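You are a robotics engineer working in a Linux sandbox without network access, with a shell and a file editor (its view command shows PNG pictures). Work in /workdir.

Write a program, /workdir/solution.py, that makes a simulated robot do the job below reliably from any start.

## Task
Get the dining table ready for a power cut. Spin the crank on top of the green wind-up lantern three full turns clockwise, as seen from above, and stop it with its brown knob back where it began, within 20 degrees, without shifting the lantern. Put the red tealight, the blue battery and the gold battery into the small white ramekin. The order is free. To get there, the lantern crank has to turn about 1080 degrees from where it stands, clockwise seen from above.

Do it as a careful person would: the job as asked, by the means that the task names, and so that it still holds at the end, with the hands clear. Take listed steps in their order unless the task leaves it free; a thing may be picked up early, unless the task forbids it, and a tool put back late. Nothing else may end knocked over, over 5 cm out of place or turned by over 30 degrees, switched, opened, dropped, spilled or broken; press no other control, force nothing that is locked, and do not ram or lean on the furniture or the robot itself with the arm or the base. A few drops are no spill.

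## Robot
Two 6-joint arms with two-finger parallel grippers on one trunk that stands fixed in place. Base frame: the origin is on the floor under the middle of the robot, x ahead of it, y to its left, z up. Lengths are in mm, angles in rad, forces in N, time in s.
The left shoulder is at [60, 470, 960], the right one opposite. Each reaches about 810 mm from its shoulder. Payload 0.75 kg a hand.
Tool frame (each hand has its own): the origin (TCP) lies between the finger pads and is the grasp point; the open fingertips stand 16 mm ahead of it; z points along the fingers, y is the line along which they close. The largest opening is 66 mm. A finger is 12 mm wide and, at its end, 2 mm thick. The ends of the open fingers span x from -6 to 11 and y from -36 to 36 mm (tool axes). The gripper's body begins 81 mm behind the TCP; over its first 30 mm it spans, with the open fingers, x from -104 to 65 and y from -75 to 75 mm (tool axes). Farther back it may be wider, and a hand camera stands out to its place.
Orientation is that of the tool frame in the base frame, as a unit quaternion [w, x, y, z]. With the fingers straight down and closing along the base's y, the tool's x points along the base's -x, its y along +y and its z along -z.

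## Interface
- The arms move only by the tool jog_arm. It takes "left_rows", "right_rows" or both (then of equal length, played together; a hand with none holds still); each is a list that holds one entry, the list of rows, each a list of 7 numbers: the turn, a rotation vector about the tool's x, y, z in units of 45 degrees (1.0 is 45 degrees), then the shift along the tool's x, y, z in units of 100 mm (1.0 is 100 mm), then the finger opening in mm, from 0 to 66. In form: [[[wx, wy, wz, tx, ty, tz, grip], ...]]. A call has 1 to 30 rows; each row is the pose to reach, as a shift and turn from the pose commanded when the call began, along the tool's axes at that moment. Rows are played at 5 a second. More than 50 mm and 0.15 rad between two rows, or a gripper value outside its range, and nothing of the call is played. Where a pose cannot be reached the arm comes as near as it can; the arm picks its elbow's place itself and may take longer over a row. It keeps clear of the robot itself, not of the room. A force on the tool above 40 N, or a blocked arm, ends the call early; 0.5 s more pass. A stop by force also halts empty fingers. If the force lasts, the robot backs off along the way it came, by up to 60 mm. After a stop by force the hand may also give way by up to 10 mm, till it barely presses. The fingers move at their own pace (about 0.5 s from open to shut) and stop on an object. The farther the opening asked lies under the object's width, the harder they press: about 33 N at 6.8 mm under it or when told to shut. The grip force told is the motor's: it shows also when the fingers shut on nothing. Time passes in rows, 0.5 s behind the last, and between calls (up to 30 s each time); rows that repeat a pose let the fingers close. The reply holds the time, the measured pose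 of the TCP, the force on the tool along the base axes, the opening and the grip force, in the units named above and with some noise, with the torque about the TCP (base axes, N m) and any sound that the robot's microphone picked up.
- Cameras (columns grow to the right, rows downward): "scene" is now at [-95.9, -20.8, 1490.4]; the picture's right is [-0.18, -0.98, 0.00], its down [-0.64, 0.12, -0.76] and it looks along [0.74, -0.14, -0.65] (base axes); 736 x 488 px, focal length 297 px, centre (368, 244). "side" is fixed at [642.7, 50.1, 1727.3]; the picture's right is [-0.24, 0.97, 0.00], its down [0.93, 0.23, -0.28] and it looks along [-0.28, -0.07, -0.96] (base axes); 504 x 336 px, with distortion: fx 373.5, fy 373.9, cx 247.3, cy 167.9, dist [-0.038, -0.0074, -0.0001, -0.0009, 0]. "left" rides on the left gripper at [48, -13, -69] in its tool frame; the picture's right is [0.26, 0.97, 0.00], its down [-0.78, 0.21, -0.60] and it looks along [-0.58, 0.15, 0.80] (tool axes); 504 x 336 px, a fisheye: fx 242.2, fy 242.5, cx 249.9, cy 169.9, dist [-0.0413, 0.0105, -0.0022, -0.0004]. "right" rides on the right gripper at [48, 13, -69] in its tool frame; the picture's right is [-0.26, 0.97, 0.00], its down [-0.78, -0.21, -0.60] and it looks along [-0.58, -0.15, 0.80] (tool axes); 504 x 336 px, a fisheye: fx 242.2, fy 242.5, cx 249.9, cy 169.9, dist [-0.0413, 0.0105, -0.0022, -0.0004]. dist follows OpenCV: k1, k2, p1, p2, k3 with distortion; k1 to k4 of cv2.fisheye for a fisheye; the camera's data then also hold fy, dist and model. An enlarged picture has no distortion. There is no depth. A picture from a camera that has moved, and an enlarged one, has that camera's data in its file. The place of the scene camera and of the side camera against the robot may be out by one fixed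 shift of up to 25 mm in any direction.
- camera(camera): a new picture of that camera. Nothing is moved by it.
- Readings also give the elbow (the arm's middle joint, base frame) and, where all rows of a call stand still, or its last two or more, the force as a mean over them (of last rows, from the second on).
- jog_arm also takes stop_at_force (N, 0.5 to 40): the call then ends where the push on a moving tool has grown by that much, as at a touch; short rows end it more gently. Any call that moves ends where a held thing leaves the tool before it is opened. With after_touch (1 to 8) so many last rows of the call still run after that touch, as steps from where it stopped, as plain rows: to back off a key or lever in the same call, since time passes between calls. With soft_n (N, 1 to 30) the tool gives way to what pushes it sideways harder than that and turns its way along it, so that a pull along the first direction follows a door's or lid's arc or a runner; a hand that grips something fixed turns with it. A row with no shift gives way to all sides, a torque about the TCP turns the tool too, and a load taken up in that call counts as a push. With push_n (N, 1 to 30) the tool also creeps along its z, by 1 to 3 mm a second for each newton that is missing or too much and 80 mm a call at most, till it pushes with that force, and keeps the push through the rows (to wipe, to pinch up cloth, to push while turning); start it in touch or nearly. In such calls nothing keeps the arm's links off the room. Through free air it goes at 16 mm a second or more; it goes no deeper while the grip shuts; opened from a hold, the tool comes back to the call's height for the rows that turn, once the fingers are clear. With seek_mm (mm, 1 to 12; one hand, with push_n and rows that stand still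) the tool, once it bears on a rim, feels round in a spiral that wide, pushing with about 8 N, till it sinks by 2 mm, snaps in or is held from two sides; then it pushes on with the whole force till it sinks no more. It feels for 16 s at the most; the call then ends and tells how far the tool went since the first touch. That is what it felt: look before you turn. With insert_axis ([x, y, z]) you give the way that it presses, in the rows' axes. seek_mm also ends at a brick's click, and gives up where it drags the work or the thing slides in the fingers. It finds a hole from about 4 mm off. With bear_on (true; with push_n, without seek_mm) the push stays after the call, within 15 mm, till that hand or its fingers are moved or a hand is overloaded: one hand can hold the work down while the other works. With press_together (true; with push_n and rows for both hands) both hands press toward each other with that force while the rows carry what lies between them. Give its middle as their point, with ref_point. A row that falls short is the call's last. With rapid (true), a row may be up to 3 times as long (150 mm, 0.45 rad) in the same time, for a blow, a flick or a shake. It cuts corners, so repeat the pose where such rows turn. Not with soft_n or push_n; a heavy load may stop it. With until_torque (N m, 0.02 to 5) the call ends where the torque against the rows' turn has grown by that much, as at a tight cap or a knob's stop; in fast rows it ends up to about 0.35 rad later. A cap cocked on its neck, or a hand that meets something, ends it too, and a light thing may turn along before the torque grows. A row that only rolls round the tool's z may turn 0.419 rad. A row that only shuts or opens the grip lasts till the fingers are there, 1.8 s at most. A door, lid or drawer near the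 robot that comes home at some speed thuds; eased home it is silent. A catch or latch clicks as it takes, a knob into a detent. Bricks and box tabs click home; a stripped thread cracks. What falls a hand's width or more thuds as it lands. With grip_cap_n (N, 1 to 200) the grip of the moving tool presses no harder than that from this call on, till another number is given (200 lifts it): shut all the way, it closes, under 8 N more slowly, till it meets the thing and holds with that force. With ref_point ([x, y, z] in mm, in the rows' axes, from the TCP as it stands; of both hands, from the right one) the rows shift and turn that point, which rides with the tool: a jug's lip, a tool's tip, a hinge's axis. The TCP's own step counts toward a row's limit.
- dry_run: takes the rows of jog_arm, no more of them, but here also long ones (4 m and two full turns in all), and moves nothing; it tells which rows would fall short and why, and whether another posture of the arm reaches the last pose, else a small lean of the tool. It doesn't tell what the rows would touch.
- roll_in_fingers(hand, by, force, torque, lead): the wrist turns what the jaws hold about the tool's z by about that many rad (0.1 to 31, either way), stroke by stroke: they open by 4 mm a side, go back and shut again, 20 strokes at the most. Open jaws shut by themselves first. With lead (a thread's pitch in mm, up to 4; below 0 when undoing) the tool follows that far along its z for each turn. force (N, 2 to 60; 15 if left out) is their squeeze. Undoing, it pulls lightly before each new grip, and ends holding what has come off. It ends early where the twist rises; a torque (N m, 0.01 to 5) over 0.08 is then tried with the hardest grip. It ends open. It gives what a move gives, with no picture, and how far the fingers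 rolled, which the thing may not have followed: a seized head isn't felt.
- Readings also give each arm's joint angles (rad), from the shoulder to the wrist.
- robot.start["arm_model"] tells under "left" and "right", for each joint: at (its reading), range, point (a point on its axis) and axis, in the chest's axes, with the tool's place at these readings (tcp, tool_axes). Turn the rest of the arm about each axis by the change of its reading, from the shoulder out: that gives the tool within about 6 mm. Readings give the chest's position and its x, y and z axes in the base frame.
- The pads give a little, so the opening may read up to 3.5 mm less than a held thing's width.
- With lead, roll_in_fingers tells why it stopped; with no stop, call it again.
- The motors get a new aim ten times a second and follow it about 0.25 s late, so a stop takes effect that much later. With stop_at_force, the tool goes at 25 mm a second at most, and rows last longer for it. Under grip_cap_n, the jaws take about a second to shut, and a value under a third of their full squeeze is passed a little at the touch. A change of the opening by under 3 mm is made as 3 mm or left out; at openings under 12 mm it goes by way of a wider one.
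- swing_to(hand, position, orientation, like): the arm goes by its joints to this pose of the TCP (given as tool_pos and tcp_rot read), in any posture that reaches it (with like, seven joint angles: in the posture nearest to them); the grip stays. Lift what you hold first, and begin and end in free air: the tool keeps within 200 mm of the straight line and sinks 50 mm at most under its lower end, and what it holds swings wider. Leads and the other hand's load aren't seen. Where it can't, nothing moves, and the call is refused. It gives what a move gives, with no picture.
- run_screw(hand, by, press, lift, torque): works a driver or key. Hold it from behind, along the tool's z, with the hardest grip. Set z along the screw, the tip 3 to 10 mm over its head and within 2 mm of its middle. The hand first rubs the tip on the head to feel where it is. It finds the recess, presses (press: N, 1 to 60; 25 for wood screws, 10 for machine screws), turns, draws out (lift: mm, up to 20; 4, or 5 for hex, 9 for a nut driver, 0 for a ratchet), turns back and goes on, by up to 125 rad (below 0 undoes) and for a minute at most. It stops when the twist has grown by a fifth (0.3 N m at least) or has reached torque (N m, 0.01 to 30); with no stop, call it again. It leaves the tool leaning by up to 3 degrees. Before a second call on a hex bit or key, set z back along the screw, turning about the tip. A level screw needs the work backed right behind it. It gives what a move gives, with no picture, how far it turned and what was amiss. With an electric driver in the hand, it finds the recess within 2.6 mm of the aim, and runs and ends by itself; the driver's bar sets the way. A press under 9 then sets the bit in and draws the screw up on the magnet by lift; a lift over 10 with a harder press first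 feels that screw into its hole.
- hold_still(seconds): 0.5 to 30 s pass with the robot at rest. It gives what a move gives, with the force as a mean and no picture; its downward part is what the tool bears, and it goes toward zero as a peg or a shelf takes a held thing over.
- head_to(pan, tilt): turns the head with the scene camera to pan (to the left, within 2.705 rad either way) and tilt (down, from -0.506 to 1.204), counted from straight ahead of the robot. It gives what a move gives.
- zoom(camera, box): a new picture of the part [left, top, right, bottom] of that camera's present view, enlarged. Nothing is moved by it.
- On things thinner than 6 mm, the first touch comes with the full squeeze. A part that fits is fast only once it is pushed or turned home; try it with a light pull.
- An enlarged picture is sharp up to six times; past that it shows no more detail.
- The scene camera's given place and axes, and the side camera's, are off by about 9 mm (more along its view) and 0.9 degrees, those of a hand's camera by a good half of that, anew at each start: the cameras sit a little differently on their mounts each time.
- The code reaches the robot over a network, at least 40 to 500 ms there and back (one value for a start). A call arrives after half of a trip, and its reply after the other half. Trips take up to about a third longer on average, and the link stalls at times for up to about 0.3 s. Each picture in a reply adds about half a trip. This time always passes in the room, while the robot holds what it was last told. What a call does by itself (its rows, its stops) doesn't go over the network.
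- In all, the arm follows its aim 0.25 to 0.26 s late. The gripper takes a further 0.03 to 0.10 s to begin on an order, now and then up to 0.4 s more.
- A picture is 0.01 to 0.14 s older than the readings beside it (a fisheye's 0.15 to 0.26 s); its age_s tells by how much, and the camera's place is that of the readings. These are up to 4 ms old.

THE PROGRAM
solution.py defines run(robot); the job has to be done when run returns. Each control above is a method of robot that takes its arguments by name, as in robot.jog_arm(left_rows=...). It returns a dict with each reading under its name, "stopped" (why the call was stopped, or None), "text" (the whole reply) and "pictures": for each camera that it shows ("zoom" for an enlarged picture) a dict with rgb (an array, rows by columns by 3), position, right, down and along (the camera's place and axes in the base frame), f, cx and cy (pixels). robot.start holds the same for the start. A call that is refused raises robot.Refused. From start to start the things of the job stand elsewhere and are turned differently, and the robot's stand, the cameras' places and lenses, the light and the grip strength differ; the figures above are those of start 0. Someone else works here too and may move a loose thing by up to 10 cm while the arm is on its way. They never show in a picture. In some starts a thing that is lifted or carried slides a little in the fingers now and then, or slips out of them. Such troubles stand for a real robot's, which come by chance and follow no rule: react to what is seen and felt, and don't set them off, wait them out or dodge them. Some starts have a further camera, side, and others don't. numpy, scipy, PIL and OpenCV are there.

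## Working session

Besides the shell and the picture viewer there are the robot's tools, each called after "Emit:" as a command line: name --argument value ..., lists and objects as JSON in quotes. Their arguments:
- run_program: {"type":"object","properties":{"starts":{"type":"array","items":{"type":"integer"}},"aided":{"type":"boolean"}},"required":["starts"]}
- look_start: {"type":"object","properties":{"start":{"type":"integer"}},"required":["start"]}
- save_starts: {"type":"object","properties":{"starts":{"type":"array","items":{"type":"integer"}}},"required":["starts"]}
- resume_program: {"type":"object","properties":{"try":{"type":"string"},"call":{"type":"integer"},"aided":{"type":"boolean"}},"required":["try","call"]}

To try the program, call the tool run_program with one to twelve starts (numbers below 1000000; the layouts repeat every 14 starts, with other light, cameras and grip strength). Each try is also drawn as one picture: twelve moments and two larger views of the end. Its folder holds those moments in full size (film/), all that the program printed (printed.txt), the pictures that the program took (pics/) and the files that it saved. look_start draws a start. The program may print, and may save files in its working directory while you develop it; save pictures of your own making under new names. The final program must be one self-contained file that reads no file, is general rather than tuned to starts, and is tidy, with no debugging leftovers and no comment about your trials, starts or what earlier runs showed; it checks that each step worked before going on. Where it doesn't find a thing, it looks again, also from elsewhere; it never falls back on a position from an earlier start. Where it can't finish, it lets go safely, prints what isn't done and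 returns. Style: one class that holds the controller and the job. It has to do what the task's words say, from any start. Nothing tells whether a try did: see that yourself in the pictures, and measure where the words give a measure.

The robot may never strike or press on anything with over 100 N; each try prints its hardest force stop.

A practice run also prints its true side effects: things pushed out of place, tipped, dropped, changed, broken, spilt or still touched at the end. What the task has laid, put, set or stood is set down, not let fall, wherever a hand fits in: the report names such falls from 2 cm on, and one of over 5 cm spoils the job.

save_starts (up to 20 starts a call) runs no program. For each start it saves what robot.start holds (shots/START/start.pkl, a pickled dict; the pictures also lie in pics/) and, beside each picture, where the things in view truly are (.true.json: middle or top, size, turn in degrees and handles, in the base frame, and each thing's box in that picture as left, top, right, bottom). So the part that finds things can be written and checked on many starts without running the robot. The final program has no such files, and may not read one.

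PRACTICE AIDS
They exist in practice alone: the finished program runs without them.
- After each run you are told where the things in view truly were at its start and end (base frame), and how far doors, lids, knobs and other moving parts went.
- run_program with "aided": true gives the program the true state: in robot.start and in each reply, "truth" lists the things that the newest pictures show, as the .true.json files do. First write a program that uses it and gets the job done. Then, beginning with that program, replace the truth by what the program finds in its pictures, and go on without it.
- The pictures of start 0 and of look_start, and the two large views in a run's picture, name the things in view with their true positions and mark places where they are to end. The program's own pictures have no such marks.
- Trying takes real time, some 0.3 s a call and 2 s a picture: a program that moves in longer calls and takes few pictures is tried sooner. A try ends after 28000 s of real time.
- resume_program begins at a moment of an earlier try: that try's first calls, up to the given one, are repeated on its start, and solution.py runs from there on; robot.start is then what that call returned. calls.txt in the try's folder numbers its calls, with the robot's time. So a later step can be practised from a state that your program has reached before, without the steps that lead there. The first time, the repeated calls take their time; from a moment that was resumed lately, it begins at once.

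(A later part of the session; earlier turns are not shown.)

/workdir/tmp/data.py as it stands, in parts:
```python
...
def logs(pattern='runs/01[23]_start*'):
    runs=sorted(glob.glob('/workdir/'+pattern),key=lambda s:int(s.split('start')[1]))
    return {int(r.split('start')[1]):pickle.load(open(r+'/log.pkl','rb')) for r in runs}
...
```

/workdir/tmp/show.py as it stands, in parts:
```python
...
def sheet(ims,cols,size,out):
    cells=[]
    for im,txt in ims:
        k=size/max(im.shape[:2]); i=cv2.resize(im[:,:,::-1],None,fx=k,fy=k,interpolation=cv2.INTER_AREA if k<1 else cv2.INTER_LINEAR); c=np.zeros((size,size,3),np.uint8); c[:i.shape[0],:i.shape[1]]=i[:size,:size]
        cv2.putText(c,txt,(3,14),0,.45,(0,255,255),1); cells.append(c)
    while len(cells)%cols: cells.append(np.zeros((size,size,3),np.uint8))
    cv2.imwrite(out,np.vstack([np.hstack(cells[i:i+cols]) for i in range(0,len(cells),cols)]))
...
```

```bash
cd /workdir && cat see.py
```

```text
def lathe(*profile):
    a = np.linspace(0, 2 * np.pi, 36, endpoint=False)
    return np.vstack([np.c_[r * np.cos(a), r * np.sin(a), np.full(36, z)] for r, z in profile])

def finger(opening, side, length):
    return np.array([(x, side * y, 16 - h) for h in (0, length) for x in (-2.5 - 0.318 * h, 7.5 + 0.202 * h)
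                     for y in (opening / 2 + 0.085 * h, opening / 2 + 1.6 + 0.428 * h)])

CRANK, KNOB_R = 40.0, 12.0
BASE = lathe((61.8, -150), (55.5, -91.6))
CAP = lathe((51.5, -21.3), (51.5, -10.5), (49.5, -3.4), (20, 0))
KNOB = lathe((7.6, 21), (KNOB_R, 40.2), (11.1, 58.7), (8.8, 61.9)) + (CRANK, 0, 0)

STROKES = {1: ((-10, 32, 53, 137, 185), (-42, -42, -42, 42, 42), (-5, -3, -9, -21, -37)),
           -1: ((0, 38, 95, 115, 140, 167, 190), (-42, -42, 15, 15, 15, 42, 42), (5, -7, -16, -22, -18, -10, -5))}

def lean(x):
    return turn(np.radians([x[3], x[4], 0]), 1.0)

def placed(points, x):
    return x[:3] + points @ (lean(x) @ rot_z(np.radians(x[5]))).T

def silhouette(pic, points):
    return cv2.convexHull(project(pic, points).astype(np.float32))[:, 0].astype(float)

def sides(poly):
    edge = np.roll(poly, -1, 0) - poly
    length = np.maximum(np.linalg.norm(edge, axis=1), 1e-6)
    return edge, length, np.c_[edge[:, 1], -edge[:, 0]] / length[:, None]

def outside(poly, pixels):
    _, length, normal = sides(poly)
    return (pixels @ normal.T - (poly * normal).sum(1))[:, length > 0.05].max(1)

def fill(pic, bodies, grow=0):
    mask = np.zeros(pic["rgb"].shape[:2], np.uint8)
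    for body in bodies:
        poly = np.round(np.clip(silhouette(pic, body), -1e4, 1e4)).astype(np.int32)
        cv2.fillConvexPoly(mask, poly, 1)
        if grow: cv2.polylines(mask, [poly], True, 1, 2 * grow)
    return mask > 0

def edges_near(score, poly, span, hidden):
    """Pixels near a polygon where the score falls most steeply outwards, and the share of the polygon in sight."""
    edge, length, normal = sides(poly)
    ends = np.cumsum(length)
    s = np.arange(0.5, ends[-1], max(min(4.0, ends[-1] / 60), ends[-1] / 600))
    i = np.searchsorted(ends, s)
    at, normal = poly[i] + edge[i] * (1 - (ends[i] - s) / length[i])[:, None], normal[i]
    seen = ((at > 4) & (at < np.array(score.shape[::-1]) - 5)).all(1)
    seen[seen] = ~hidden[at[seen, 1].astype(int), at[seen, 0].astype(int)]
    at, normal = at[seen], normal[seen]
    if len(at) == 0:
        return at, 0, len(s)
    t = np.arange(-span - 3, span + 4.0)
    where = (at[:, None] + t[:, None] * normal[:, None]).astype(np.float32)
    profile = cv2.remap(score, where, None, cv2.INTER_LINEAR, borderMode=cv2.BORDER_REPLICATE)
    drop = profile[:, :-4] - profile[:, 4:]
    k = drop[:, 1:-1].argmax(1) + 1
    a, b, c = (drop[np.arange(len(k)), k + j] for j in (-1, 0, 1))
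    shift = t[k + 2] + np.clip(0.5 * (a - c) / np.minimum(a - 2 * b + c, -1e-6), -1, 1)
    return (at + shift[:, None] * normal)[b > max(0.1, 0.3 * np.percentile(b, 75))], len(at), len(s)

def fit(pic, parts, x, doubt, spans, prior=None):
    """Moves convex parts (points, score picture; later ones in front) onto their edges.
    Gives the pose, and for each part the share of its visible outline that lies on an edge and the share in sight."""
    x = np.array(x, float)
    prior = x if prior is None else prior
    for span in spans:
        bodies = [placed(points, x) for points, _ in parts]
        found = [edges_near(score, silhouette(pic, bodies[k]), span, pic["hidden"] | fill(pic, bodies[k + 1:], 4))
                 for k, (_, score) in enumerate(parts)]
        def misses(x):
            return [outside(silhouette(pic, placed(points, x)), at) for (points, _), (at, _, _) in zip(parts, found)]
        for _ in range(3):
            r = np.concatenate(misses(x))
            J = np.array([(np.concatenate(misses(x + e)) - r) / 0.02 for e in np.eye(6) * 0.02]).T
            w, hold = 1 / (1 + (4 * r / span) ** 2), (span / 2 / np.array(doubt)) ** 2
            x = x - np.linalg.solve(J.T @ (J * w[:, None]) + np.diag(hold), J.T @ (r * w) + hold * (x - prior))
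    return x, np.array([(np.sum(np.abs(r) < 1.8) / max(n, 1), n / total) for r, (_, n, total) in zip(misses(x), found)])

def align(pic, mask, parts, x, slack):
    """The pose, shifted square to the view, that best lays the parts on the mask."""
    per_mm = pic["f"] / ((x[:3] - pic["position"]) @ pic["along"])
    pad = int(slack * per_mm / 4) + 1
    evidence, shape = (cv2.resize(a.astype(np.float32), None, fx=0.25, fy=0.25, interpolation=cv2.INTER_AREA)
                       for a in (np.where(mask, 1, -0.7) * ~pic["hidden"], fill(pic, [placed(p, x) for p in parts])))
    match = cv2.matchTemplate(np.pad(evidence, pad), shape, cv2.TM_CCORR)
    dv, du = (np.array(np.unravel_index(match.argmax(), match.shape)) - pad) * 4 / per_mm
    return np.r_[x[:3] + du * pic["right"] + dv * pic["down"], x[3:]]

def colour_of(name, pic):
    """A mask of the thing's colour, and a score that is high on it and low beside it."""
    r, g, b = np.moveaxis(np.log(cv2.GaussianBlur(pic["rgb"].astype(np.float32), (0, 0), 1.0) + 8), 2, 0).copy()
    yellow = 2 * g - r - b
    yellow -= np.median(yellow)
    dark = np.float32(np.percentile(r, 70)) - r
    if name == "red tealight": return (yellow < -0.6) & (r - b > 0.7), np.clip(-yellow, 0, 1.0)
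    if name == "blue battery": return (b - r > 0.45) & (g - r > 0.15), np.clip(b - r, -0.7, 0.7)
    if name == "gold battery": return (yellow > 0.33) & (r - g > 0.03) & (r > 4.0), np.clip(yellow, 0, 0.65)
    if name == "ramekin": return (r - b < 0.36) & (g > 4.5), b
    if name == "lantern": return (g - r > 0.12) & (g - b > 0.25), np.clip(g - r, -0.4, 0.25)
    if name == "knob":
        score = np.clip(np.minimum(3.3 * (r - g), 2 * dark), 0, 1)
        return score > 0.55, score
    return dark > 0.55, -np.log(np.exp(r) + 50)

def on_plane(pic, pixels, z):
    d = pic["along"] + (np.outer(pixels[:, 0] - pic["cx"], pic["right"]) + np.outer(pixels[:, 1] - pic["cy"], pic["down"])) / pic["f"]
    return pic["position"] + d * ((z - pic["position"][2]) / d[:, 2])[:, None]

def seen_from(pic, p, R):
    """The camera's data after the shift p and the turn R."""
    return dict(pic, position=p + R @ pic["position"], **{k: R @ pic[k] for k in ("right", "down", "along")})

class See(Ctl):
    def __init__(self, robot):
        self.now = robot.start
        self.camera = {}
        for h in HANDS:
            p, R = self.read_pose(h)
            self.camera[h] = seen_from(robot.start["pictures"][h], -R.T @ p, R.T)
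        self.mount = {}; self.log = []; self.sightings = {h: [] for h in HANDS}
        super().__init__(robot)

    def look(self, camera, centre, radius):
        view = self.camera[camera]
        if camera in HANDS:
            self.now = self.robot.hold_still(seconds=0.5)
            view = seen_from(view, *self.pose(camera))
        size = np.array(view["rgb"].shape[1::-1]) - 1
        half = min(view["f"] * np.arctan(radius / np.linalg.norm(centre - view["position"])), size.min() / 2)
        middle = np.clip(project(view, centre)[0], half, size - half)
        reply = self.robot.zoom(camera=camera, box=[int(v) for v in (*(middle - half), *(middle + half))])
        pic = dict(reply["pictures"]["zoom"]); self.truth = reply.get('truth')
        fingers = []
        if camera in HANDS:
            p, R = self.read_pose(camera)
            pic = seen_from(pic, self.mount.get(camera, 0) - R.T @ p, R.T)
            p, R = self.pose(camera)
            pic = seen_from(pic, p, R)
        if camera in self.mount:
            fingers = [p + finger(self.now[camera + "_width"], side, 62) @ R.T for side in (1, -1)]
        pic["hidden"] = fill(pic, fingers, 6)
        self.log.append(dict(pic=pic, cam=camera, q=self.posture(camera)-self.offset[camera] if camera in HANDS else None, truth=self.truth, now={k: v for k, v in self.now.items() if k not in ("pictures", "text")}))
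        return pic

    def calibrate(self, hand):
        p, R = self.pose(hand)
        opening = self.now[hand + "_width"]
        pic = self.look(hand, p + 12 * R[:, 2], opening / 2 + 24)
        p, R = self.pose(hand)
        pic = seen_from(pic, -R.T @ p, R.T)
        mask, score = colour_of("fingers", pic)
        fingers = [finger(opening, side, 45) for side in (1, -1)]
        x = align(pic, mask, fingers, np.zeros(6), 14)
        x, match = fit(pic, [(f, score) for f in fingers], x, (8, 8, 8, 0.01, 0.01, 0.01), (40, 20, 10, 5, 3), np.zeros(6))
        self.mount[hand] = -x[:3]
        return match

    def learn(self, hand, landmark, x):
        """Refines the arm's joint offsets by a sighting of an upright thing, and gives its pose under the new offsets."""
        p, R = self.pose(hand)
        self.sightings[hand].append((landmark, self.posture(hand) - self.offset[hand], R.T @ (x[:3] - p), R.T @ lean(x)[:, 2]))
        keys = np.array([s[0] for s in self.sightings[hand]])
        def misses(offset):
            poses = [self.tool_at(hand, q + offset) for _, q, _, _ in self.sightings[hand]]
            places = np.array([p + R @ s[2] for (p, R), s in zip(poses, self.sightings[hand])])
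            leans = np.array([(R @ s[3])[:2] for (p, R), s in zip(poses, self.sightings[hand])])
            spread = [(places[keys == k] - places[keys == k].mean(0)).ravel() for k in sorted(set(keys))]
            return np.r_[np.concatenate(spread), np.degrees(leans).ravel() / 0.8, np.degrees(offset) / (1.2, 1, 1.6, 3.5, 3, 3.5)]
        self.offset[hand] = least_squares(misses, self.offset[hand], loss="soft_l1", f_scale=1.5, x_scale=0.01).x
        p1, R1 = self.pose(hand)
        change = R1 @ R.T
        return np.r_[p1 + change @ (x[:3] - p), 0, 0, x[5] + np.degrees(rotvec(change)[2])]

    def fit_lantern(self, pic, x, slack, swing, doubt):
        green, edge = colour_of("lantern", pic)
        brown, knob_edge = colour_of("knob", pic)
        body, prior = [(BASE, edge), (CAP, edge)], x.copy()
        if slack:
            x = prior = align(pic, green, (BASE, CAP), align(pic, green, (BASE, CAP), x, slack), slack)
        x, _ = fit(pic, body, x, doubt, (30, 15, 8, 5) if slack else (16, 8, 5))
        evidence = np.where(brown, 1, -1) * ~pic["hidden"]
        x[5] = max(x[5] + np.arange(-swing, swing + 1, 3), key=lambda a: evidence[fill(pic, [placed(KNOB, np.r_[x[:5], a])])].sum())
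        x, match = fit(pic, body + [(KNOB, knob_edge)], x, doubt, (10, 5, 3), np.r_[prior[:5], x[5]])
        self.log[-1].update(x=x, match=match)
        return x, match

    def see_lantern(self, camera, x, slack=0, swing=40, doubt=(15, 15, 15, 3, 3, 15)):
        pic = self.look(camera, x[:3] - (0, 0, 25), 95 + slack)
        return self.fit_lantern(pic, x, slack, swing, doubt)

    def bearing(self, hand, x):
        d = x[:3] - self.shoulder[hand]
        return np.degrees(np.arctan2(d[1], d[0]))

    def knob_posture(self, hand, x, stance):
        angle, yaw, ahead, across = stance
        heading = np.radians(self.bearing(hand, x) + yaw)
        knob = placed(np.array([CRANK, 0, 46.0]), np.r_[x[:3], 0, 0, angle])
        return self.level_posture(hand, knob - rot_z(heading) @ (ahead, across, 0), heading)

    def stance(self, hand, x, angle, side, press):
        """side 1: the right finger pushes to the left; -1: the left finger pushes to the right."""
        way = (side * (angle - 90 - self.bearing(hand, x)) + 90) % 360 - 90
        ways, yaws, aheads = STROKES[side]
        ahead = np.interp(way, ways, aheads)
        def with_yaw(yaw, ahead):
            beside = np.sqrt(KNOB_R ** 2 - ahead ** 2) if ahead > 0 else KNOB_R + 0.085 * ahead
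            return np.array([angle, side * yaw, ahead, side * (beside - 32 - press * np.cos(np.radians(yaw)) ** 2)])
        def reached(stance):
            q = self.knob_posture(hand, x, stance)
            return q is not None and q[2] > 0.6
        while ahead < -4 and not reached(with_yaw(0, ahead)):
            ahead += 1
        yaw, step = 0.0, np.interp(way, ways, yaws)
        for _ in range(8):
            if reached(with_yaw(yaw + step, ahead)):
                yaw += step
                if _ == 0: break
            step /= 2
        return with_yaw(yaw, ahead)

    def swing_over(self, hand, x, a, b):
        n = int(np.abs((b - a) / (6, 4, 6, 9)).max()) + 1
        return [self.knob_posture(hand, x, a + (b - a) * k / n) for k in range(1, n + 1)]
```

```bash
cd /workdir && cat exp12.py; echo ------; cat exp13.py
```

```text
def tr(c,A):
    t=[t for t in c.truth if t['name']=='lantern crank']
    return f"{t[0]['now']:.0f} d{(np.array(t[0]['pivot'])-A).astype(int).tolist()}".replace(' ','') if t else '?'
def run(robot):
    np.set_printoptions(precision=1,suppress=True,linewidth=170)
    c=See(robot)
    for h in HANDS: c.park(h)
    robot.head_to(pan=0.,tilt=0.85)
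    r=robot.camera(camera='scene'); c.camera['scene']=r['pictures']['scene']; T=robot.start['truth']+r['truth']
    crank=[t for t in T if t['name']=='lantern crank'][0]; A=np.array(crank['pivot'])
    x,m=c.see_lantern('scene',np.r_[A,0,0,0],40,180); x=np.r_[A,0,0,x[5]]
    c.obstacles=[(A[:2],62,980)]
    h=min(HANDS,key=lambda h:np.linalg.norm(A-c.shoulder[h]))
    C=A+(-170,0,-106); R=c.plan_grasp(h,C,None,50)[1]; c.grip[h]=64; c.travel(h,C-R[:,2]*70,R); m=c.calibrate(h)
    pic=c.look(h,C,70); RIM=lathe((43.2,0))
    r,g,b=np.moveaxis(np.log(cv2.GaussianBlur(pic['rgb'].astype(np.float32),(0,0),1.)+8),2,0); sc=np.ascontiguousarray(np.clip(b-r,-.55,0)*2+.5*b)
    xr=align(pic,colour_of('ramekin',pic)[0],[RIM],np.r_[C,0,0,0],30); xr,m=fit(pic,[(RIM,sc)],xr,(15,15,15,3,3,1),(20,10,5,3))
    xr=c.learn(h,0,xr); x[:3]+=xr[:3]-C
    def view(yaw,back,up):
        hd=np.radians(c.bearing(h,x)+yaw); return c.level_posture(h,x[:3]+rot_z(hd)@(-back,0,up),hd)
    for k,(yaw,back,up) in enumerate(((15,110,85),(35,50,90),(-35,50,90))):
        c.travel(h,view(yaw,back,up)); x1,m=c.see_lantern(h,x,45 if k==0 else 25); e=x1[:3]-x[:3]; x=c.learn(h,1,x1)
    print(h,np.degrees(c.offset[h]),x)
    a0=a=x[5]; goal=a0-1080; bear=c.bearing(h,x); worst=np.zeros(3)
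    def go(path):
        nonlocal worst
        for i in range(0,len(path),CH):
            ok=c.follow(h,path[i:i+CH],learn=False); D.append((path[i:i+CH][-1],c.posture(h),c.expected_lag(h,path[i:i+CH][-1]),c.way[h].copy(),c.now[h+'_contact_force'],c.now.get('truth'),list(c.now.get('pictures',{})),c.aim[h],c.read_pose(h),x.copy())); p,R=c.pose(h); pw,Rw=c.tool_at(h,path[i:i+CH][-1]); worst=np.maximum(worst,abs(R.T@(p-pw)))
            if not ok: return False
        return True
    CH=2; D=[]
    ph=(bear+180-a)%360; side=-1 if 92<=ph<268 else 1
    mid=np.array([a,15*side,-10,0])
    up=c.knob_posture(h,x+(0,0,45,0,0,0),mid); c.travel(h,up)
    c.follow(h,[c.knob_posture(h,x+(0,0,z,0,0,0),mid) for z in (36,27,18,9,0)],learn=False)
    while True:
        ph=(bear+180-a)%360; end=max(a-((100 if side>0 else 278)-ph)%360,goal)
        S=[c.stance(h,x,a+8,side,-8)]+[c.stance(h,x,b,side,4) for b in np.linspace(a+2,end,int((a+2-end)/6)+2)]
        back=c.stance(h,x,end,side,-14); mid2=np.array([end,12*side*(1 if side<0 else -1),-6,0])
        ok=go(c.swing_over(h,x,mid,S[0])+[c.knob_posture(h,x,s) for s in S[1:]]+[c.knob_posture(h,x,S[-1])]*2)
        ok&=go(c.swing_over(h,x,S[-1],back)+c.swing_over(h,x,back,mid2)); mid=mid2
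        x1,m=c.see_lantern(h,np.r_[x[:5],end],0,45,(6,6,1.5,.3,.3,15))
        print(f"{a0-end:.0f} seen {a0-x1[5]:.0f} true {tr(c,A)} dx{x1[:3]-x[:3]} q{np.round(m.ravel()*10).astype(int)} e{worst} yaw {S[1][1]:.0f},{S[-1][1]:.0f}"); worst*=0
        a=x1[5]; side=-side; x[:2]+=0.5*(x1[:2]-x[:2])
        if end<=goal or not ok or abs(a-end)>30: break
    c.follow(h,[c.knob_posture(h,x+(0,0,z,0,0,0),mid) for z in (9,18,27,36,45)]); c.park(h)
    pickle.dump(D,open('D.pkl','wb')); pickle.dump(c.log,open('log.pkl','wb'))
------
def tr(c,A):
    t=[t for t in c.truth if t['name']=='lantern crank']
    return f"{t[0]['now']:.0f} d{(np.array(t[0]['pivot'])-A).astype(int).tolist()}".replace(' ','') if t else '?'
def run(robot):
    np.set_printoptions(precision=1,suppress=True,linewidth=170)
    c=See(robot)
    for h in HANDS: c.park(h)
    robot.head_to(pan=0.,tilt=0.85)
    r=robot.camera(camera='scene'); c.camera['scene']=r['pictures']['scene']; T=robot.start['truth']+r['truth']
    crank=[t for t in T if t['name']=='lantern crank'][0]; A=np.array(crank['pivot'])
    x,m=c.see_lantern('scene',np.r_[A,0,0,0],40,180); x=np.r_[A,0,0,x[5]]
    c.obstacles=[(A[:2],62,980)]
    h=min(HANDS,key=lambda h:np.linalg.norm(A-c.shoulder[h]))
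    C=A+(-170,0,-106); R=c.plan_grasp(h,C,None,50)[1]; c.grip[h]=64; c.travel(h,C-R[:,2]*70,R); m=c.calibrate(h)
    pic=c.look(h,C,70); RIM=lathe((43.2,0))
    r,g,b=np.moveaxis(np.log(cv2.GaussianBlur(pic['rgb'].astype(np.float32),(0,0),1.)+8),2,0); sc=np.ascontiguousarray(np.clip(b-r,-.55,0)*2+.5*b)
    xr=align(pic,colour_of('ramekin',pic)[0],[RIM],np.r_[C,0,0,0],30); xr,m=fit(pic,[(RIM,sc)],xr,(15,15,15,3,3,1),(20,10,5,3))
    xr=c.learn(h,0,xr); x[:3]+=xr[:3]-C
    def view(yaw,back,up):
        hd=np.radians(c.bearing(h,x)+yaw); return c.level_posture(h,x[:3]+rot_z(hd)@(-back,0,up),hd)
    for k,(yaw,back,up) in enumerate(((15,110,85),(35,50,90),(-35,50,90))):
        c.travel(h,view(yaw,back,up)); x1,m=c.see_lantern(h,x,45 if k==0 else 25); e=x1[:3]-x[:3]; x=c.learn(h,1,x1)
    print(h,np.degrees(c.offset[h]),x)
    a=x[5]; bear=c.bearing(h,x); x0=x.copy()
    def T():
        t=c.now['truth']; cr=[t for t in t if t['name']=='lantern crank'][0]; la=[t for t in t if t['name']=='wind-up lantern'][0]
        return np.r_[np.array(cr['pivot'])-A,la['yaw']+135,cr['now']]
    ph=(bear+180-a)%360; side=-1 if 92<=ph<268 else 1
    mid=np.array([a,15*side,-10,0])
    c.travel(h,c.knob_posture(h,x+(0,0,45,0,0,0),mid))
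    c.follow(h,[c.knob_posture(h,x+(0,0,z,0,0,0),mid) for z in (36,27,18,9,0)],learn=False)
    for name,step,z0,z1 in (('flat',6,0,0),('down',6,5,-2)):
        t0=T(); out=[]
        for k in range(6):
            t1=T()
            ph=(bear+180-a)%360; end=a-((98 if side>0 else 278)-ph)%360
            B=np.linspace(a+2,end,int((a+2-end)/step)+2); Z=np.linspace(z0,z1,len(B))
            S0=c.stance(h,x,a+8,side,-8); S=[c.stance(h,x,b,side,4) for b in B]
            back=c.stance(h,x,end,side,-14); mid2=np.array([end,-12,-6,0]); dz=lambda z:x+(0,0,z,0,0,0)
            c.follow(h,c.swing_over(h,dz(z0),mid,S0)+[c.knob_posture(h,dz(z),s) for s,z in zip(S,Z)]+c.swing_over(h,dz(z1),S[-1],back)+c.swing_over(h,dz(z1),back,mid2),learn=False); mid=mid2
            t=T(); a=x0[5]+t[3]-t[4]; x[:2]=x0[:2]+t[:2]; side=-side; out.append((round(end-a),*(t-t1)[[0,1,3]].astype(int).tolist()))
        print(name,(T()-t0)[:4],str(out).replace(' ',''))
```

```bash
cd /workdir && cat tmp/obs.py; echo -----; cat tmp/data.py; echo -----; cat tmp/bat.py; echo ------; cat tmp/ram.py; echo -----; cat tmp/show.py; ls; ls runs; ls runs/013_start2
```

```text
import sys; sys.path.insert(0,'/workdir/tmp')
from data import *
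exec(open('/workdir/core.py').read()+open('/workdir/see.py').read())
L=logs(); G,OFF=pickle.load(open('/workdir/tmp/fing.pkl','rb'))
st=pickle.load(open('/workdir/shots/0/start.pkl','rb'))
class C(See):
    def __init__(s):
        model=st['arm_model']; s.shoulder={h:np.add(model[h]['point'][1],st['chest position']) for h in HANDS}
        m=model['right']; pts=np.array(m['point']+[m['tcp']]); s.links=np.linalg.norm(np.diff(pts[[1,3,5,7]],axis=0),axis=1); s.log=[{}]
c=C()
def prep(s,l):
    p,R=tool(l); h=l['hand']; pic=dict(l['pic']); p=pic['position']-R@mount(s,h); pic['position']=pic['position']+R@OFF[s,h]
    pic['hidden']=fill(pic,[p+finger(l['now'][h+'_width'],k,62)@R.T for k in(1,-1)],6); return pic,p,R
if __name__=='__main__':
  obs=[]
  for s in L:
    A=np.array([t for t in L[s][0]['T'] if t['name']=='lantern crank'][0]['pivot']); xl=None
    for l in L[s][::-1]:
        if l['tag']=='cap_z' and l['s']<100:
            pic,p,R=prep(s,l); x,m=c.fit_lantern(pic,np.r_[A,0,0,-135.],45,30); C0=A; kind='lantern'
        elif l['tag']=='ramekin_z':
            pic,p,R=prep(s,l); C0=np.r_[l['thing']['centre'][:2],804.]; RIM=lathe((43.2,0)); kind='ramekin'
            r,g,b=np.moveaxis(np.log(cv2.GaussianBlur(pic['rgb'].astype(np.float32),(0,0),1.)+8),2,0); sc=np.ascontiguousarray(np.clip(b-r,-.55,0)*2+.5*b)
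            x=align(pic,colour_of('ramekin',pic)[0],[RIM],np.r_[C0,0,0,0],30); x,m=fit(pic,[(RIM,sc)],x,(15,15,15,3,3,1),(20,10,5,3))
        elif l['tag']=='thing_z' and l['thing']['name']=='tealight' and s!=6:
            pic,p,R=prep(s,l); C0=np.array(l['thing']['centre']); W=lathe((18,7)); mk,sc=colour_of('red tealight',pic); kind='tealight'
            x=align(pic,mk,[W],np.r_[C0,0,0,0],30); x,m=fit(pic,[(W,sc)],x,(15,15,15,3,3,1),(20,10,5,3))
        else: continue
        obs.append(dict(s=s,h=l['hand'],kind=kind,x=x,C=C0,p=p,R=R,m=m[:,0].min(),q=c.joints(l['hand'],p,R)))
  pickle.dump(obs,open('/workdir/tmp/obs.pkl','wb'))
  print([round(o['m'],2) for o in obs if o['kind']=='ramekin'])
-----
import pickle,glob,sys,numpy as np,cv2
sys.path.insert(0,'/workdir/tmp'); sys.path.insert(0,'/workdir')
from show import sheet
from scipy.spatial.transform import Rotation as Rot
np.set_printoptions(precision=1,suppress=True,linewidth=170)
def logs(pattern='runs/01[23]_start*'):
    runs=sorted(glob.glob('/workdir/'+pattern),key=lambda s:int(s.split('start')[1]))
    return {int(r.split('start')[1]):pickle.load(open(r+'/log.pkl','rb')) for r in runs}
def tool(l):
    h=l['hand']; w,x,y,z=l['now'][h+'_tcp_rot']; return np.array(l['now'][h+'_tool_pos']),Rot.from_quat([x,y,z,w]).as_matrix()
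_M={}
def mount(s,h):
    if (s,h) not in _M:
        st=pickle.load(open(f'/workdir/shots/{s}/start.pkl','rb')); w,x,y,z=st[h+'_tcp_rot']; R=Rot.from_quat([x,y,z,w]).as_matrix()
        _M[s,h]=R.T@(st['pictures'][h]['position']-np.array(st[h+'_tool_pos']))
    return _M[s,h]
def gn(F,x,scale,n=6,h=.03):
    for _ in range(n):
        r=F(x); J=np.array([(F(x+e)-r)/h for e in np.eye(len(x))*h]).T; w=1/np.sqrt(1+(r/scale)**2)
        x=x-np.linalg.lstsq(J*w[:,None],r*w,rcond=None)[0]
    return x,F(x)
-----
exec(open('/workdir/tmp/obs.py').read().split("if __name__")[0])
def sleeve(r,h): return lathe((r,-h),(r,h))[:,[2,0,1]]
data=[]
for s in L:
    for l in L[s]:
        if l['tag']=='thing_z' and l['thing']['name']!='tealight':
            name='gold battery' if l['hand']=='left' else 'blue battery'
            pic,p,R=prep(s,l); mk,sc=colour_of(name,pic); t=l['thing']
            if mk.sum()<1500: continue
            x=align(pic,mk,[sleeve(7,17)],np.r_[t['centre'],0,0,t['yaw']],30)
            data.append((s,name,l['s'],pic,sc,x,t,R))
for r,h in ((7.15,18),(7.15,16.5),(7.0,17),(6.8,17),(6.8,16.5),(7.2,17)):
    out={}
    for s,name,so,pic,sc,x,t,R in data:
        x,m=fit(pic,[(sleeve(r,h),sc)],x,(15,15,15,3,3,15),(20,10,5,3))
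        u=rot_z(np.radians(t['yaw']))[:,0]; d=x[:3]-t['centre']; v=unit(np.array(t['centre'])-pic['position'])
        out.setdefault((name,s),{})[so]=np.r_[d@u,np.cross(UP,u)@d,d[2],m[0,0]*100,x[5]-t['yaw']]
    for name in ('gold battery','blue battery'):
        a=np.array([[o[k] for k in (95,60,38)] for (n,s),o in out.items() if n==name and len(o)==3])
        print(r,h,name[:4],len(a),'mean',*[a[:,k].mean(0) for k in range(3)],'diff sd',(a[:,0]-a[:,2]).std(0),'minq',a[:,:,3].min())
------
exec(open('/workdir/tmp/obs.py').read().split("if __name__")[0])
data=[]
for s in L:
    for l in L[s]:
        if l['tag']=='ramekin_z':
            pic,p,R=prep(s,l); C0=np.r_[l['thing']['centre'][:2],804.]
        elif l['tag']=='ramekin':
            pic=dict(l['pic']); pic['hidden']=np.zeros(pic['rgb'].shape[:2],bool); C0=np.r_[[t for t in L[s][0]['T'] if t['name']=='ramekin'][-1]['centre'][:2],804.]
        else: continue
        r,g,b=np.moveaxis(np.log(cv2.GaussianBlur(pic['rgb'].astype(np.float32),(0,0),1.)+8),2,0); sc=np.ascontiguousarray(np.clip(b-r,-.55,0)*2+.5*b)
        data.append((s,l['tag'],pic,sc,C0))
for prof in (((43.2,0),),((43.2,0),(36,-44)),((43.2,0),(38,-44)),((43.2,0),(40,-40),(36,-44)),((43,0),(42.5,-6),(38.5,-40),(35,-44))):
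    M=lathe(*prof); out={}; ims=[]
    for s,tag,pic,sc,C0 in data:
        x=align(pic,colour_of('ramekin',pic)[0],[M],np.r_[C0,0,0,0],40); x,m=fit(pic,[(M,sc)],x,(15,15,15,3,3,1),(20,10,5,3))
        out.setdefault(tag,[]).append(np.r_[x[:3]-C0,x[3:5],m[0,0]*100])
        im=pic['rgb'].copy(); cv2.polylines(im,[(silhouette(pic,placed(M,x))*16).astype(np.int32)],True,(0,255,0),1,cv2.LINE_AA,4); ims.append((im,f"{s} {m[0,0]:.2f}"))
    for k,v in out.items(): v=np.array(v); print(len(prof),k,v.mean(0),v.std(0),v[:,5].min())
sheet(ims[:15],5,330,'tmp/a.png')
-----
import pickle,sys,cv2,numpy as np
def sheet(ims,cols,size,out):
    cells=[]
    for im,txt in ims:
        k=size/max(im.shape[:2]); i=cv2.resize(im[:,:,::-1],None,fx=k,fy=k,interpolation=cv2.INTER_AREA if k<1 else cv2.INTER_LINEAR); c=np.zeros((size,size,3),np.uint8); c[:i.shape[0],:i.shape[1]]=i[:size,:size]
        cv2.putText(c,txt,(3,14),0,.45,(0,255,255),1); cells.append(c)
    while len(cells)%cols: cells.append(np.zeros((size,size,3),np.uint8))
    cv2.imwrite(out,np.vstack([np.hstack(cells[i:i+cols]) for i in range(0,len(cells),cols)]))
if __name__=='__main__':
    log=pickle.load(open(f'runs/{sys.argv[1]}/log.pkl','rb'))
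    sheet([(l['pic']['rgb'],f"{i} {l['tag']} {l.get('s','')} f{l['pic']['f']:.0f}") for i,l in enumerate(log) if l['tag'] not in('scene','wide','lantern','ramekin')],6,290,'tmp/a.png')
__pycache__
base.py
core.py
exp1.py
exp10.py
exp11.py
exp12.py
exp13.py
exp14.py
exp2.py
exp3.py
exp4.py
exp5.py
exp6.py
exp7.py
exp8.py
exp9.py
pics
runs
see.py
shots
solution.py
start0
tmp
vis.py
002_start0
003_start2
004_start2
005_start18
005_start2
005_start4
005_start5
006_start21
006_start3
007_start21
007_start3
008_start0
008_start4
009_start0
009_start4
010_start1
010_start10
010_start11
010_start12
010_start13
010_start2
010_start3
010_start5
010_start6
010_start7
010_start8
010_start9
011_start0
012_start1
013_start10
013_start11
013_start12
013_start13
013_start2
013_start3
013_start5
013_start6
013_start7
013_start8
013_start9
014_start0
014_start1
015_start0
015_start1
016_start0
017_start0
017_start4
018_start0
018_start4
019_start0
019_start4
020_start0
020_start1
020_start4
021_start1
022_start0
022_start1
022_start4
023_start1
024_start1
calls.txt
film
film.png
log.pkl
pics
printed.txt
solution.py
```

```bash
cd /workdir && cat exp14.py; echo ------; cat shots/0/pics/*scene*.true.json | head -120; python3 -c "
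import pickle
s=pickle.load(open('shots/0/start.pkl','rb'))
print(s.keys()); print(s['arm_model']); print(s['text'][:1500])"
```

```text
def tr(c,A):
    t=[t for t in c.truth if t['name']=='lantern crank']
    return f"{t[0]['now']:.0f} d{(np.array(t[0]['pivot'])-A).astype(int).tolist()}".replace(' ','') if t else '?'
def run(robot):
    np.set_printoptions(precision=1,suppress=True,linewidth=170)
    c=See(robot)
    for h in HANDS: c.park(h)
    robot.head_to(pan=0.,tilt=0.85)
    r=robot.camera(camera='scene'); c.camera['scene']=r['pictures']['scene']; T=robot.start['truth']+r['truth']
    crank=[t for t in T if t['name']=='lantern crank'][0]; A=np.array(crank['pivot'])
    x,m=c.see_lantern('scene',np.r_[A,0,0,0],40,180); x=np.r_[A,0,0,x[5]]
    c.obstacles=[(A[:2],62,980)]
    h=min(HANDS,key=lambda h:np.linalg.norm(A-c.shoulder[h]))
    C=A+(-170,0,-106); R=c.plan_grasp(h,C,None,50)[1]; c.grip[h]=64; c.travel(h,C-R[:,2]*70,R); m=c.calibrate(h)
    pic=c.look(h,C,70); RIM=lathe((43.2,0))
    r,g,b=np.moveaxis(np.log(cv2.GaussianBlur(pic['rgb'].astype(np.float32),(0,0),1.)+8),2,0); sc=np.ascontiguousarray(np.clip(b-r,-.55,0)*2+.5*b)
    xr=align(pic,colour_of('ramekin',pic)[0],[RIM],np.r_[C,0,0,0],30); xr,m=fit(pic,[(RIM,sc)],xr,(15,15,15,3,3,1),(20,10,5,3))
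    xr=c.learn(h,0,xr); x[:3]+=xr[:3]-C
    def view(yaw,back,up):
        hd=np.radians(c.bearing(h,x)+yaw); return c.level_posture(h,x[:3]+rot_z(hd)@(-back,0,up),hd)
    for k,(yaw,back,up) in enumerate(((15,110,85),(35,50,90),(-35,50,90))):
        c.travel(h,view(yaw,back,up)); x1,m=c.see_lantern(h,x,45 if k==0 else 25); e=x1[:3]-x[:3]; x=c.learn(h,1,x1)
    print(h,np.degrees(c.offset[h]),x)
    a=x[5]; bear=c.bearing(h,x); x0=x.copy()
    def T():
        t=c.now['truth']; cr=[t for t in t if t['name']=='lantern crank'][0]; la=[t for t in t if t['name']=='wind-up lantern'][0]
        return np.r_[np.array(cr['pivot'])-A,la['yaw']+135,cr['now']]
    ph=(bear+180-a)%360; side=-1 if 92<=ph<268 else 1
    mid=np.array([a,15*side,-10,0])
    c.travel(h,c.knob_posture(h,x+(0,0,45,0,0,0),mid))
    c.follow(h,[c.knob_posture(h,x+(0,0,z,0,0,0),mid) for z in (36,27,18,9,0)],learn=False)
    end=a-100
    B=np.linspace(a+2,end,int((a+2-end)/6)+2)
    S0=c.stance(h,x,a+8,side,-8); S=[c.stance(h,x,b,side,4) for b in B]
    path=c.swing_over(h,x,mid,S0)+[c.knob_posture(h,x,s) for s in S]
    class Dry:
        def jog_arm(self,right_rows):
            self.rows=right_rows; return dict(c.now,stopped=None,text='')
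    aim=c.aim[h]; way=c.way[h].copy(); c.robot=Dry(); c.follow(h,path,learn=False); rows=c.robot.rows[0]; c.robot=robot; c.aim[h]=aim
    def show(rows):
        for r in rows[:9]:
            p=aim[0]+aim[1]@np.array(r[3:6])*100; R=aim[1]@turn(np.array(r[:3])*np.pi/4,1); q=c.joints(h,p,R)
            if q[3]<0: q[3]+=np.pi; q[4]*=-1; q[5]+=np.pi
            print(np.round(q*1e3).astype(int),end=' ')
        print()
    print(np.round(c.joints(h,*aim)*1e3), np.round((c.posture(h)-c.offset[h])*1e3)); show(rows)
    print(robot.dry_run(right_rows=[rows])['text'])
    pickle.dump((aim,rows),open('rows.pkl','wb'))
    r=robot.jog_arm(right_rows=[rows[:9]]); print(r['text'])
------
{"time_s": 0.0, "things": [{"name": "lantern crank", "centre": [586.0, -107.0, 944.0], "handles": [[580.0, -113.0, 955.0]], "moves": "turns", "axis": [0.0, 0.0, -1.0], "pivot": [608.0, -85.0, 910.0], "now": 0.0, "shut_open": [0.0, 360.0], "box": [341, 228, 359, 244]}, {"name": "tealight", "centre": [647.0, 199.0, 767.0], "size": [38.0, 38.0, 15.0], "yaw": 102.0, "tilt": 0, "foot_top_z": [760.0, 775.0]}, {"name": "ramekin", "top": [438.0, -85.0, 764.0], "size": [52.0, 52.0], "yaw": -135.0}, {"name": "rechargeable battery", "centre": [531.0, -230.0, 767.0], "size": [50.0, 15.0, 15.0], "yaw": 134.0, "tilt": 0, "foot_top_z": [760.0, 775.0], "box": [390, 279, 401, 291]}, {"name": "rechargeable battery", "centre": [555.0, 153.0, 767.0], "size": [50.0, 15.0, 15.0], "yaw": 115.0, "tilt": 0, "foot_top_z": [760.0, 775.0], "box": [265, 292, 282, 303]}, {"name": "ramekin", "centre": [438.0, -85.0, 783.0], "size": [86.0, 84.0, 45.0], "yaw": -135.0, "tilt": 0, "foot_top_z": [760.0, 805.0], "box": [340, 296, 370, 329]}, {"name": "wind-up lantern", "centre": [608.0, -85.0, 835.0], "size": [123.0, 123.0, 150.0], "yaw":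 -135.0, "tilt": 0, "foot_top_z": [760.0, 910.0], "box": [328, 232, 366, 289]}]}dict_keys(['stopped', 'text', 'time_s', 'left_tool_pos', 'left_tcp_rot', 'left_contact_force', 'left_wrist_torque', 'left_width', 'left_gripper_force', 'left_joint angles', 'left_elbow', 'right_tool_pos', 'right_tcp_rot', 'right_contact_force', 'right_wrist_torque', 'right_width', 'right_gripper_force', 'right_joint angles', 'right_elbow', 'chest position', 'chest axes', 'head pan, tilt', 'pictures', 'arm_model'])
{'left': {'at': [1.05837, 0.31782, 0.0, 1.13673, 0.00017, 1.69855, 1.05697], 'range': [[-3.05433, 3.05433], [-1.81514, 1.22173], [0.0, 0.0], [0.03491, 3.10669], [-3.05433, 3.05433], [-1.8326, 2.19911], [-3.05433, 3.05433]], 'point': [[60.0, 470.0, -48.0], [60.0, 470.0, 0.0], [60.0, 470.0, 0.0], [133.7, 339.0, 266.4], [231.1, 165.9, 289.6], [279.8, 79.3, 301.2], [279.2, 80.3, 196.4]], 'axis': [[0.0, 0.0, -1.0], [0.8715, 0.4904, 0.0], [0.0, 0.0, 0.0], [0.8715, 0.4904, 0.0], [-0.487, 0.8656, -0.116], [0.8715, 0.4903, -0.0001], [0.0058, -0.0099, 0.9999]], 'slides': [False, False, False, False, False, False, False], 'tcp': [278.7, 81.3, 101.4], 'tool_axes': [[-1.0, 0.0006, 0.005], [0.0006, 1.0, 0.0099], [-0.005, 0.0099, -0.9999]]}, 'right': {'at': [0.87249, 0.13579, 0.0, 1.17443, 0.00017, 1.8408, 0.87197], 'range': [[-3.05433, 3.05433], [-1.81514, 1.22173], [0.0, 0.0], [0.03491, 3.10669], [-3.05433, 3.05433], [-1.8326, 2.19911], [-3.05433, 3.05433]], 'point': [[60.0, -470.0, -48.1], [60.0, -470.0, 0.0], [60.0, -470.0, 0.0], [124.0, -393.7, 289.2], [248.3, -245.7, 340.7], [310.4, -171.7, 366.5], [309.8, -172.4, 261.7]], 'axis': [[0.0, 0.0, 1.0], [-0.7659, 0.6429, 0.0], [0.0, 0.0, 0.0], [-0.7659, 0.6429, 0.0], [0.6212, 0.7401, 0.2577], [-0.7659, 0.6429, 0.0002], [-0.0062, -0.0071, -1.0]],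 'slides': [False, False, False, False, False, False, False], 'tcp': [309.2, -173.1, 166.8], 'tool_axes': [[-1.0, 0.0003, 0.0054], [0.0003, 1.0, -0.0071], [-0.0054, -0.0071, -1.0]]}}
time_s: 0.0
left_tool_pos: [278.7, 81.2, 1061.3]
left_tcp_rot: [-0.003, 0.0, 1.0, 0.005]
left_contact_force: [0.0, -0.5, 1.3]
left_wrist_torque: [0.05, 0.01, 0.02]
left_width: 66.1
left_gripper_force: 0.0
left_joint angles: [1.058, 0.318, 0.0, 1.136, 0.0, 1.698, 1.058]
left_elbow: [134.0, 339.1, 1226.1]
right_tool_pos: [309.2, -173.2, 1126.7]
right_tcp_rot: [-0.003, 0.0, 1.0, -0.004]
right_contact_force: [0.6, 0.4, -0.5]
right_wrist_torque: [-0.09, 0.04, -0.04]
right_width: 66.1
right_gripper_force: 0.1
right_joint angles: [0.873, 0.136, 0.0, 1.175, 0.0, 1.841, 0.873]
right_elbow: [124.0, -394.0, 1249.1]
chest position: [0.1, 0.2, 959.9]
chest axes: [[1.0, 0.0, 0.0], [0.0, 1.0, 0.0], [0.0, 0.0, 1.0]]
head pan, tilt: [-0.185, 0.712]
```

```bash
cd /workdir && python3 - <<'E'
import sys; sys.path.insert(0,'tmp')
from data import *
L=logs()
ims=[]
for s in L:
    for l in L[s]:
        if l['tag']=='wide': ims.append((l['pic']['rgb'],str(s))); 
print(ims[0][0].shape, L[2][0].keys(), [ (l['tag'],l['pic']['rgb'].shape, round(l['pic']['f'])) for l in L[2][:8]])
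sheet(ims[:6],3,600,'tmp/a.png')
for s in L:
    T=L[s][0]['T']; seen=set()
    print(s,[(t['name'][:3],*np.array(t['centre'][:2]).astype(int).tolist(),int(t.get('yaw',0))) for t in T if 'centre' in t and t['name']!='lantern crank' and not (tuple(t['centre']) in seen or seen.add(tuple(t['centre'])))])
E
cat runs/013_start2/solution.py | sed -n '/def run/,$p'
```

```text
(488, 736, 3) dict_keys(['tag', 'pic', 'now', 'truth', 'T']) [('scene', (488, 736, 3), 306), ('wide', (488, 736, 3), 770), ('lantern', (488, 736, 3), 1641), ('ramekin', (488, 736, 3), 1799), ('thing_z', (504, 504, 3), 638), ('thing_z', (504, 504, 3), 607), ('thing_z', (504, 504, 3), 568), ('tips_z', (504, 504, 3), 525)]
1 [('tea', 648, 117, 156), ('rec', 534, -118, -74), ('rec', 424, 67, 54), ('ram', 438, -14, -135), ('win', 608, -14, -135)]
2 [('tea', 650, 275, 149), ('rec', 617, -240, 154), ('rec', 545, 81, -158), ('ram', 438, -14, -135), ('win', 608, -14, -135)]
3 [('tea', 533, 188, -39), ('rec', 482, -207, 14), ('rec', 433, 61, 142), ('ram', 403, -49, -135), ('win', 573, -49, -135)]
5 [('tea', 489, 113, 176), ('rec', 540, -199, -82), ('rec', 502, 195, -94), ('ram', 403, 21, -135), ('win', 573, 21, -135)]
6 [('tea', 597, 109, 118), ('rec', 552, -160, 153), ('rec', 535, 190, -132), ('ram', 403, -49, -135), ('win', 573, -49, -135)]
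7 [('tea', 581, 153, -126), ('rec', 465, -129, 102), ('rec', 444, 83, -29), ('ram', 403, 21, -135), ('win', 573, 21, -135)]
8 [('tea', 525, 94, -131), ('rec', 622, -249, -149), ('rec', 459, 104, -152), ('ram', 403, -49, -135), ('win', 573, -49, -135)]
9 [('tea', 595, 235, 70), ('rec', 514, -66, 175), ('rec', 487, 168, -156), ('ram', 438, 57, -135), ('win', 608, 57, -135)]
10 [('tea', 609, 131, 51), ('rec', 552, -204, 35), ('rec', 457, 27, 115), ('ram', 438, -85, -135), ('win', 608, -85, -135)]
11 [('tea', 537, 152, 61), ('rec', 540, -172, 108), ('rec', 554, 87, -161), ('ram', 438, -14, -135), ('win', 608, -14, -135)]
12 [('tea', 549, 120, 123), ('rec', 619, -195, 44), ('rec', 515, -11, -44), ('ram', 438, -85, -135), ('win', 608, -85, -135)]
13 [('tea', 679, 204, -90), ('rec', 574, -218, -80), ('rec', 453, 95, -69), ('ram', 438, -14, -135), ('win', 608, -14, -135)]
def run(robot):
    np.set_printoptions(precision=1,suppress=True,linewidth=170)
    c=Ctl(robot); log=[]
    def keep(tag,r,**kw):
        log.append(dict(tag=tag,pic=list(r['pictures'].values())[0],now={k:v for k,v in c.now.items() if k not in('pictures','truth','text')},truth=r['truth'],**kw)); return log[-1]['pic']
    for h in HANDS: c.park(h)
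    c.now=robot.head_to(pan=0.,tilt=0.85)
    r=robot.camera(camera='scene'); pic=keep('scene',r); T=list({(t['name'],tuple(t['centre'])):t for t in robot.start['truth']+r['truth'] if 'centre' in t}.values())
    A=[t for t in T if t['name']=='lantern crank'][0]['pivot']; T.append(dict(name='wind-up lantern',centre=[A[0],A[1],835.])); log[-1]['T']=T
    lan=[t for t in T if t['name']=='wind-up lantern'][0]; ram=[t for t in T if t['name']=='ramekin'][0]; crank=[t for t in T if t['name']=='lantern crank'][0]
    small=[t for t in T if t['name'] in('tealight','rechargeable battery')]
    def z(tag,P,hw):
        u,v=project(pic,np.array(P,float))[0]; keep(tag,robot.zoom(camera='scene',box=[int(u-hw*1.5),int(v-hw),int(u+hw*1.5),int(v+hw)]))
    k=pic['f']/300
    z('wide',[560,0,790],95*k); z('lantern',np.add(lan['centre'],[0,0,30]),45*k); z('ramekin',ram['centre'],41*k)
    def obst(skip=None):
        c.obstacles=[(lan['centre'][:2],60,980),(ram['centre'][:2],43,805)]+[(t['centre'][:2],22,776) for t in small if t is not skip]
    def cam(h):
        p,R=c.pose(h); s=robot.start['pictures'][h]; w,x,y,z=robot.start[h+'_tcp_rot']; R0=Rot.from_quat([x,y,z,w]).as_matrix()
        d=dict(s); d['position']=p+R@R0.T@(s['position']-robot.start[h+'_tool_pos'])
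        for k in('right','down','along'): d[k]=R@R0.T@s[k]
        return d
    def look(tag,h,P,rad,**kw):
        k=cam(h); u,v=project(k,P)[0]; hw=k['f']*np.arctan(rad/np.linalg.norm(P-k['position']))
        box=[int(max(u-hw,0)),int(max(v-hw,0)),int(min(u+hw,503)),int(min(v+hw,335))]
        keep(tag+'_z',robot.zoom(camera=h,box=box),hand=h,**kw)
    for h in HANDS:
        for t in small:
            C=np.array(t['centre'],float)
            if (C[1]>lan['centre'][1])!=(h=='left') or (h=='right' and t['name']=='tealight'): continue
            bat=t['name']!='tealight'; op=30 if bat else 56
            obst(t); b=c.plan_grasp(h,C,np.radians(t['yaw']) if bat else None,op); R=b[1]; print(h[0],round(b[2]),b[3],end='; ')
            c.grip[h]=op
            c.travel(h,C-R[:,2]*95,R); pass
            for s in (95,60,38):
                c.move(h,C-R[:,2]*s,R); e0=c.pose(h)[0]-(C-R[:,2]*s); t0=c.now['time_s']
                look('thing',h,C,36+s*.2,thing=t,s=s,err=e0)
            p,_=c.pose(h); look('tips',h,p+R[:,2]*16,op/2+14,thing=t)
            c.move(h,C-R[:,2]*95,R)
        obst(); C=np.array(ram['centre'],float)+[0,0,22]
        c.obstacles.pop(1); b=c.plan_grasp(h,C,None,30); obst(); R=b[1]
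        c.grip[h]=14; c.travel(h,C-R[:,2]*85,R); look('ramekin',h,C,70,thing=ram,s=85)
        c.move(h,C-R[:,2]*45,R,grip=14 if h=='right' else 38); look('ramekin',h,C,70,thing=ram,s=45)
        c.move(h,C-R[:,2]*85,R); c.grip[h]=66; c.park(h)
    A=np.array(crank['pivot']); K=np.array(crank['handles'][0])+[0,0,5]
    h=min(HANDS,key=lambda h:np.linalg.norm(A-c.shoulder[h]))
    R=c.crank_frame(h,A,np.radians(75)); c.grip[h]=56
    c.travel(h,K-R[:,2]*110,R); keep('fish',robot.camera(camera=h),hand=h,thing=crank)
    for s in (110,75,45):
        c.move(h,K-R[:,2]*s,R,within=1.2); pass
        look('knob',h,K,45,thing=crank,s=s)
        look('cap',h,A+[0,0,-20.],105,thing=crank,s=s)
    keep('fish',robot.camera(camera=h),hand=h,thing=crank)
    c.move(h,K-R[:,2]*110,R); c.park(h)
    pickle.dump(log,open('log.pkl','wb'))
```

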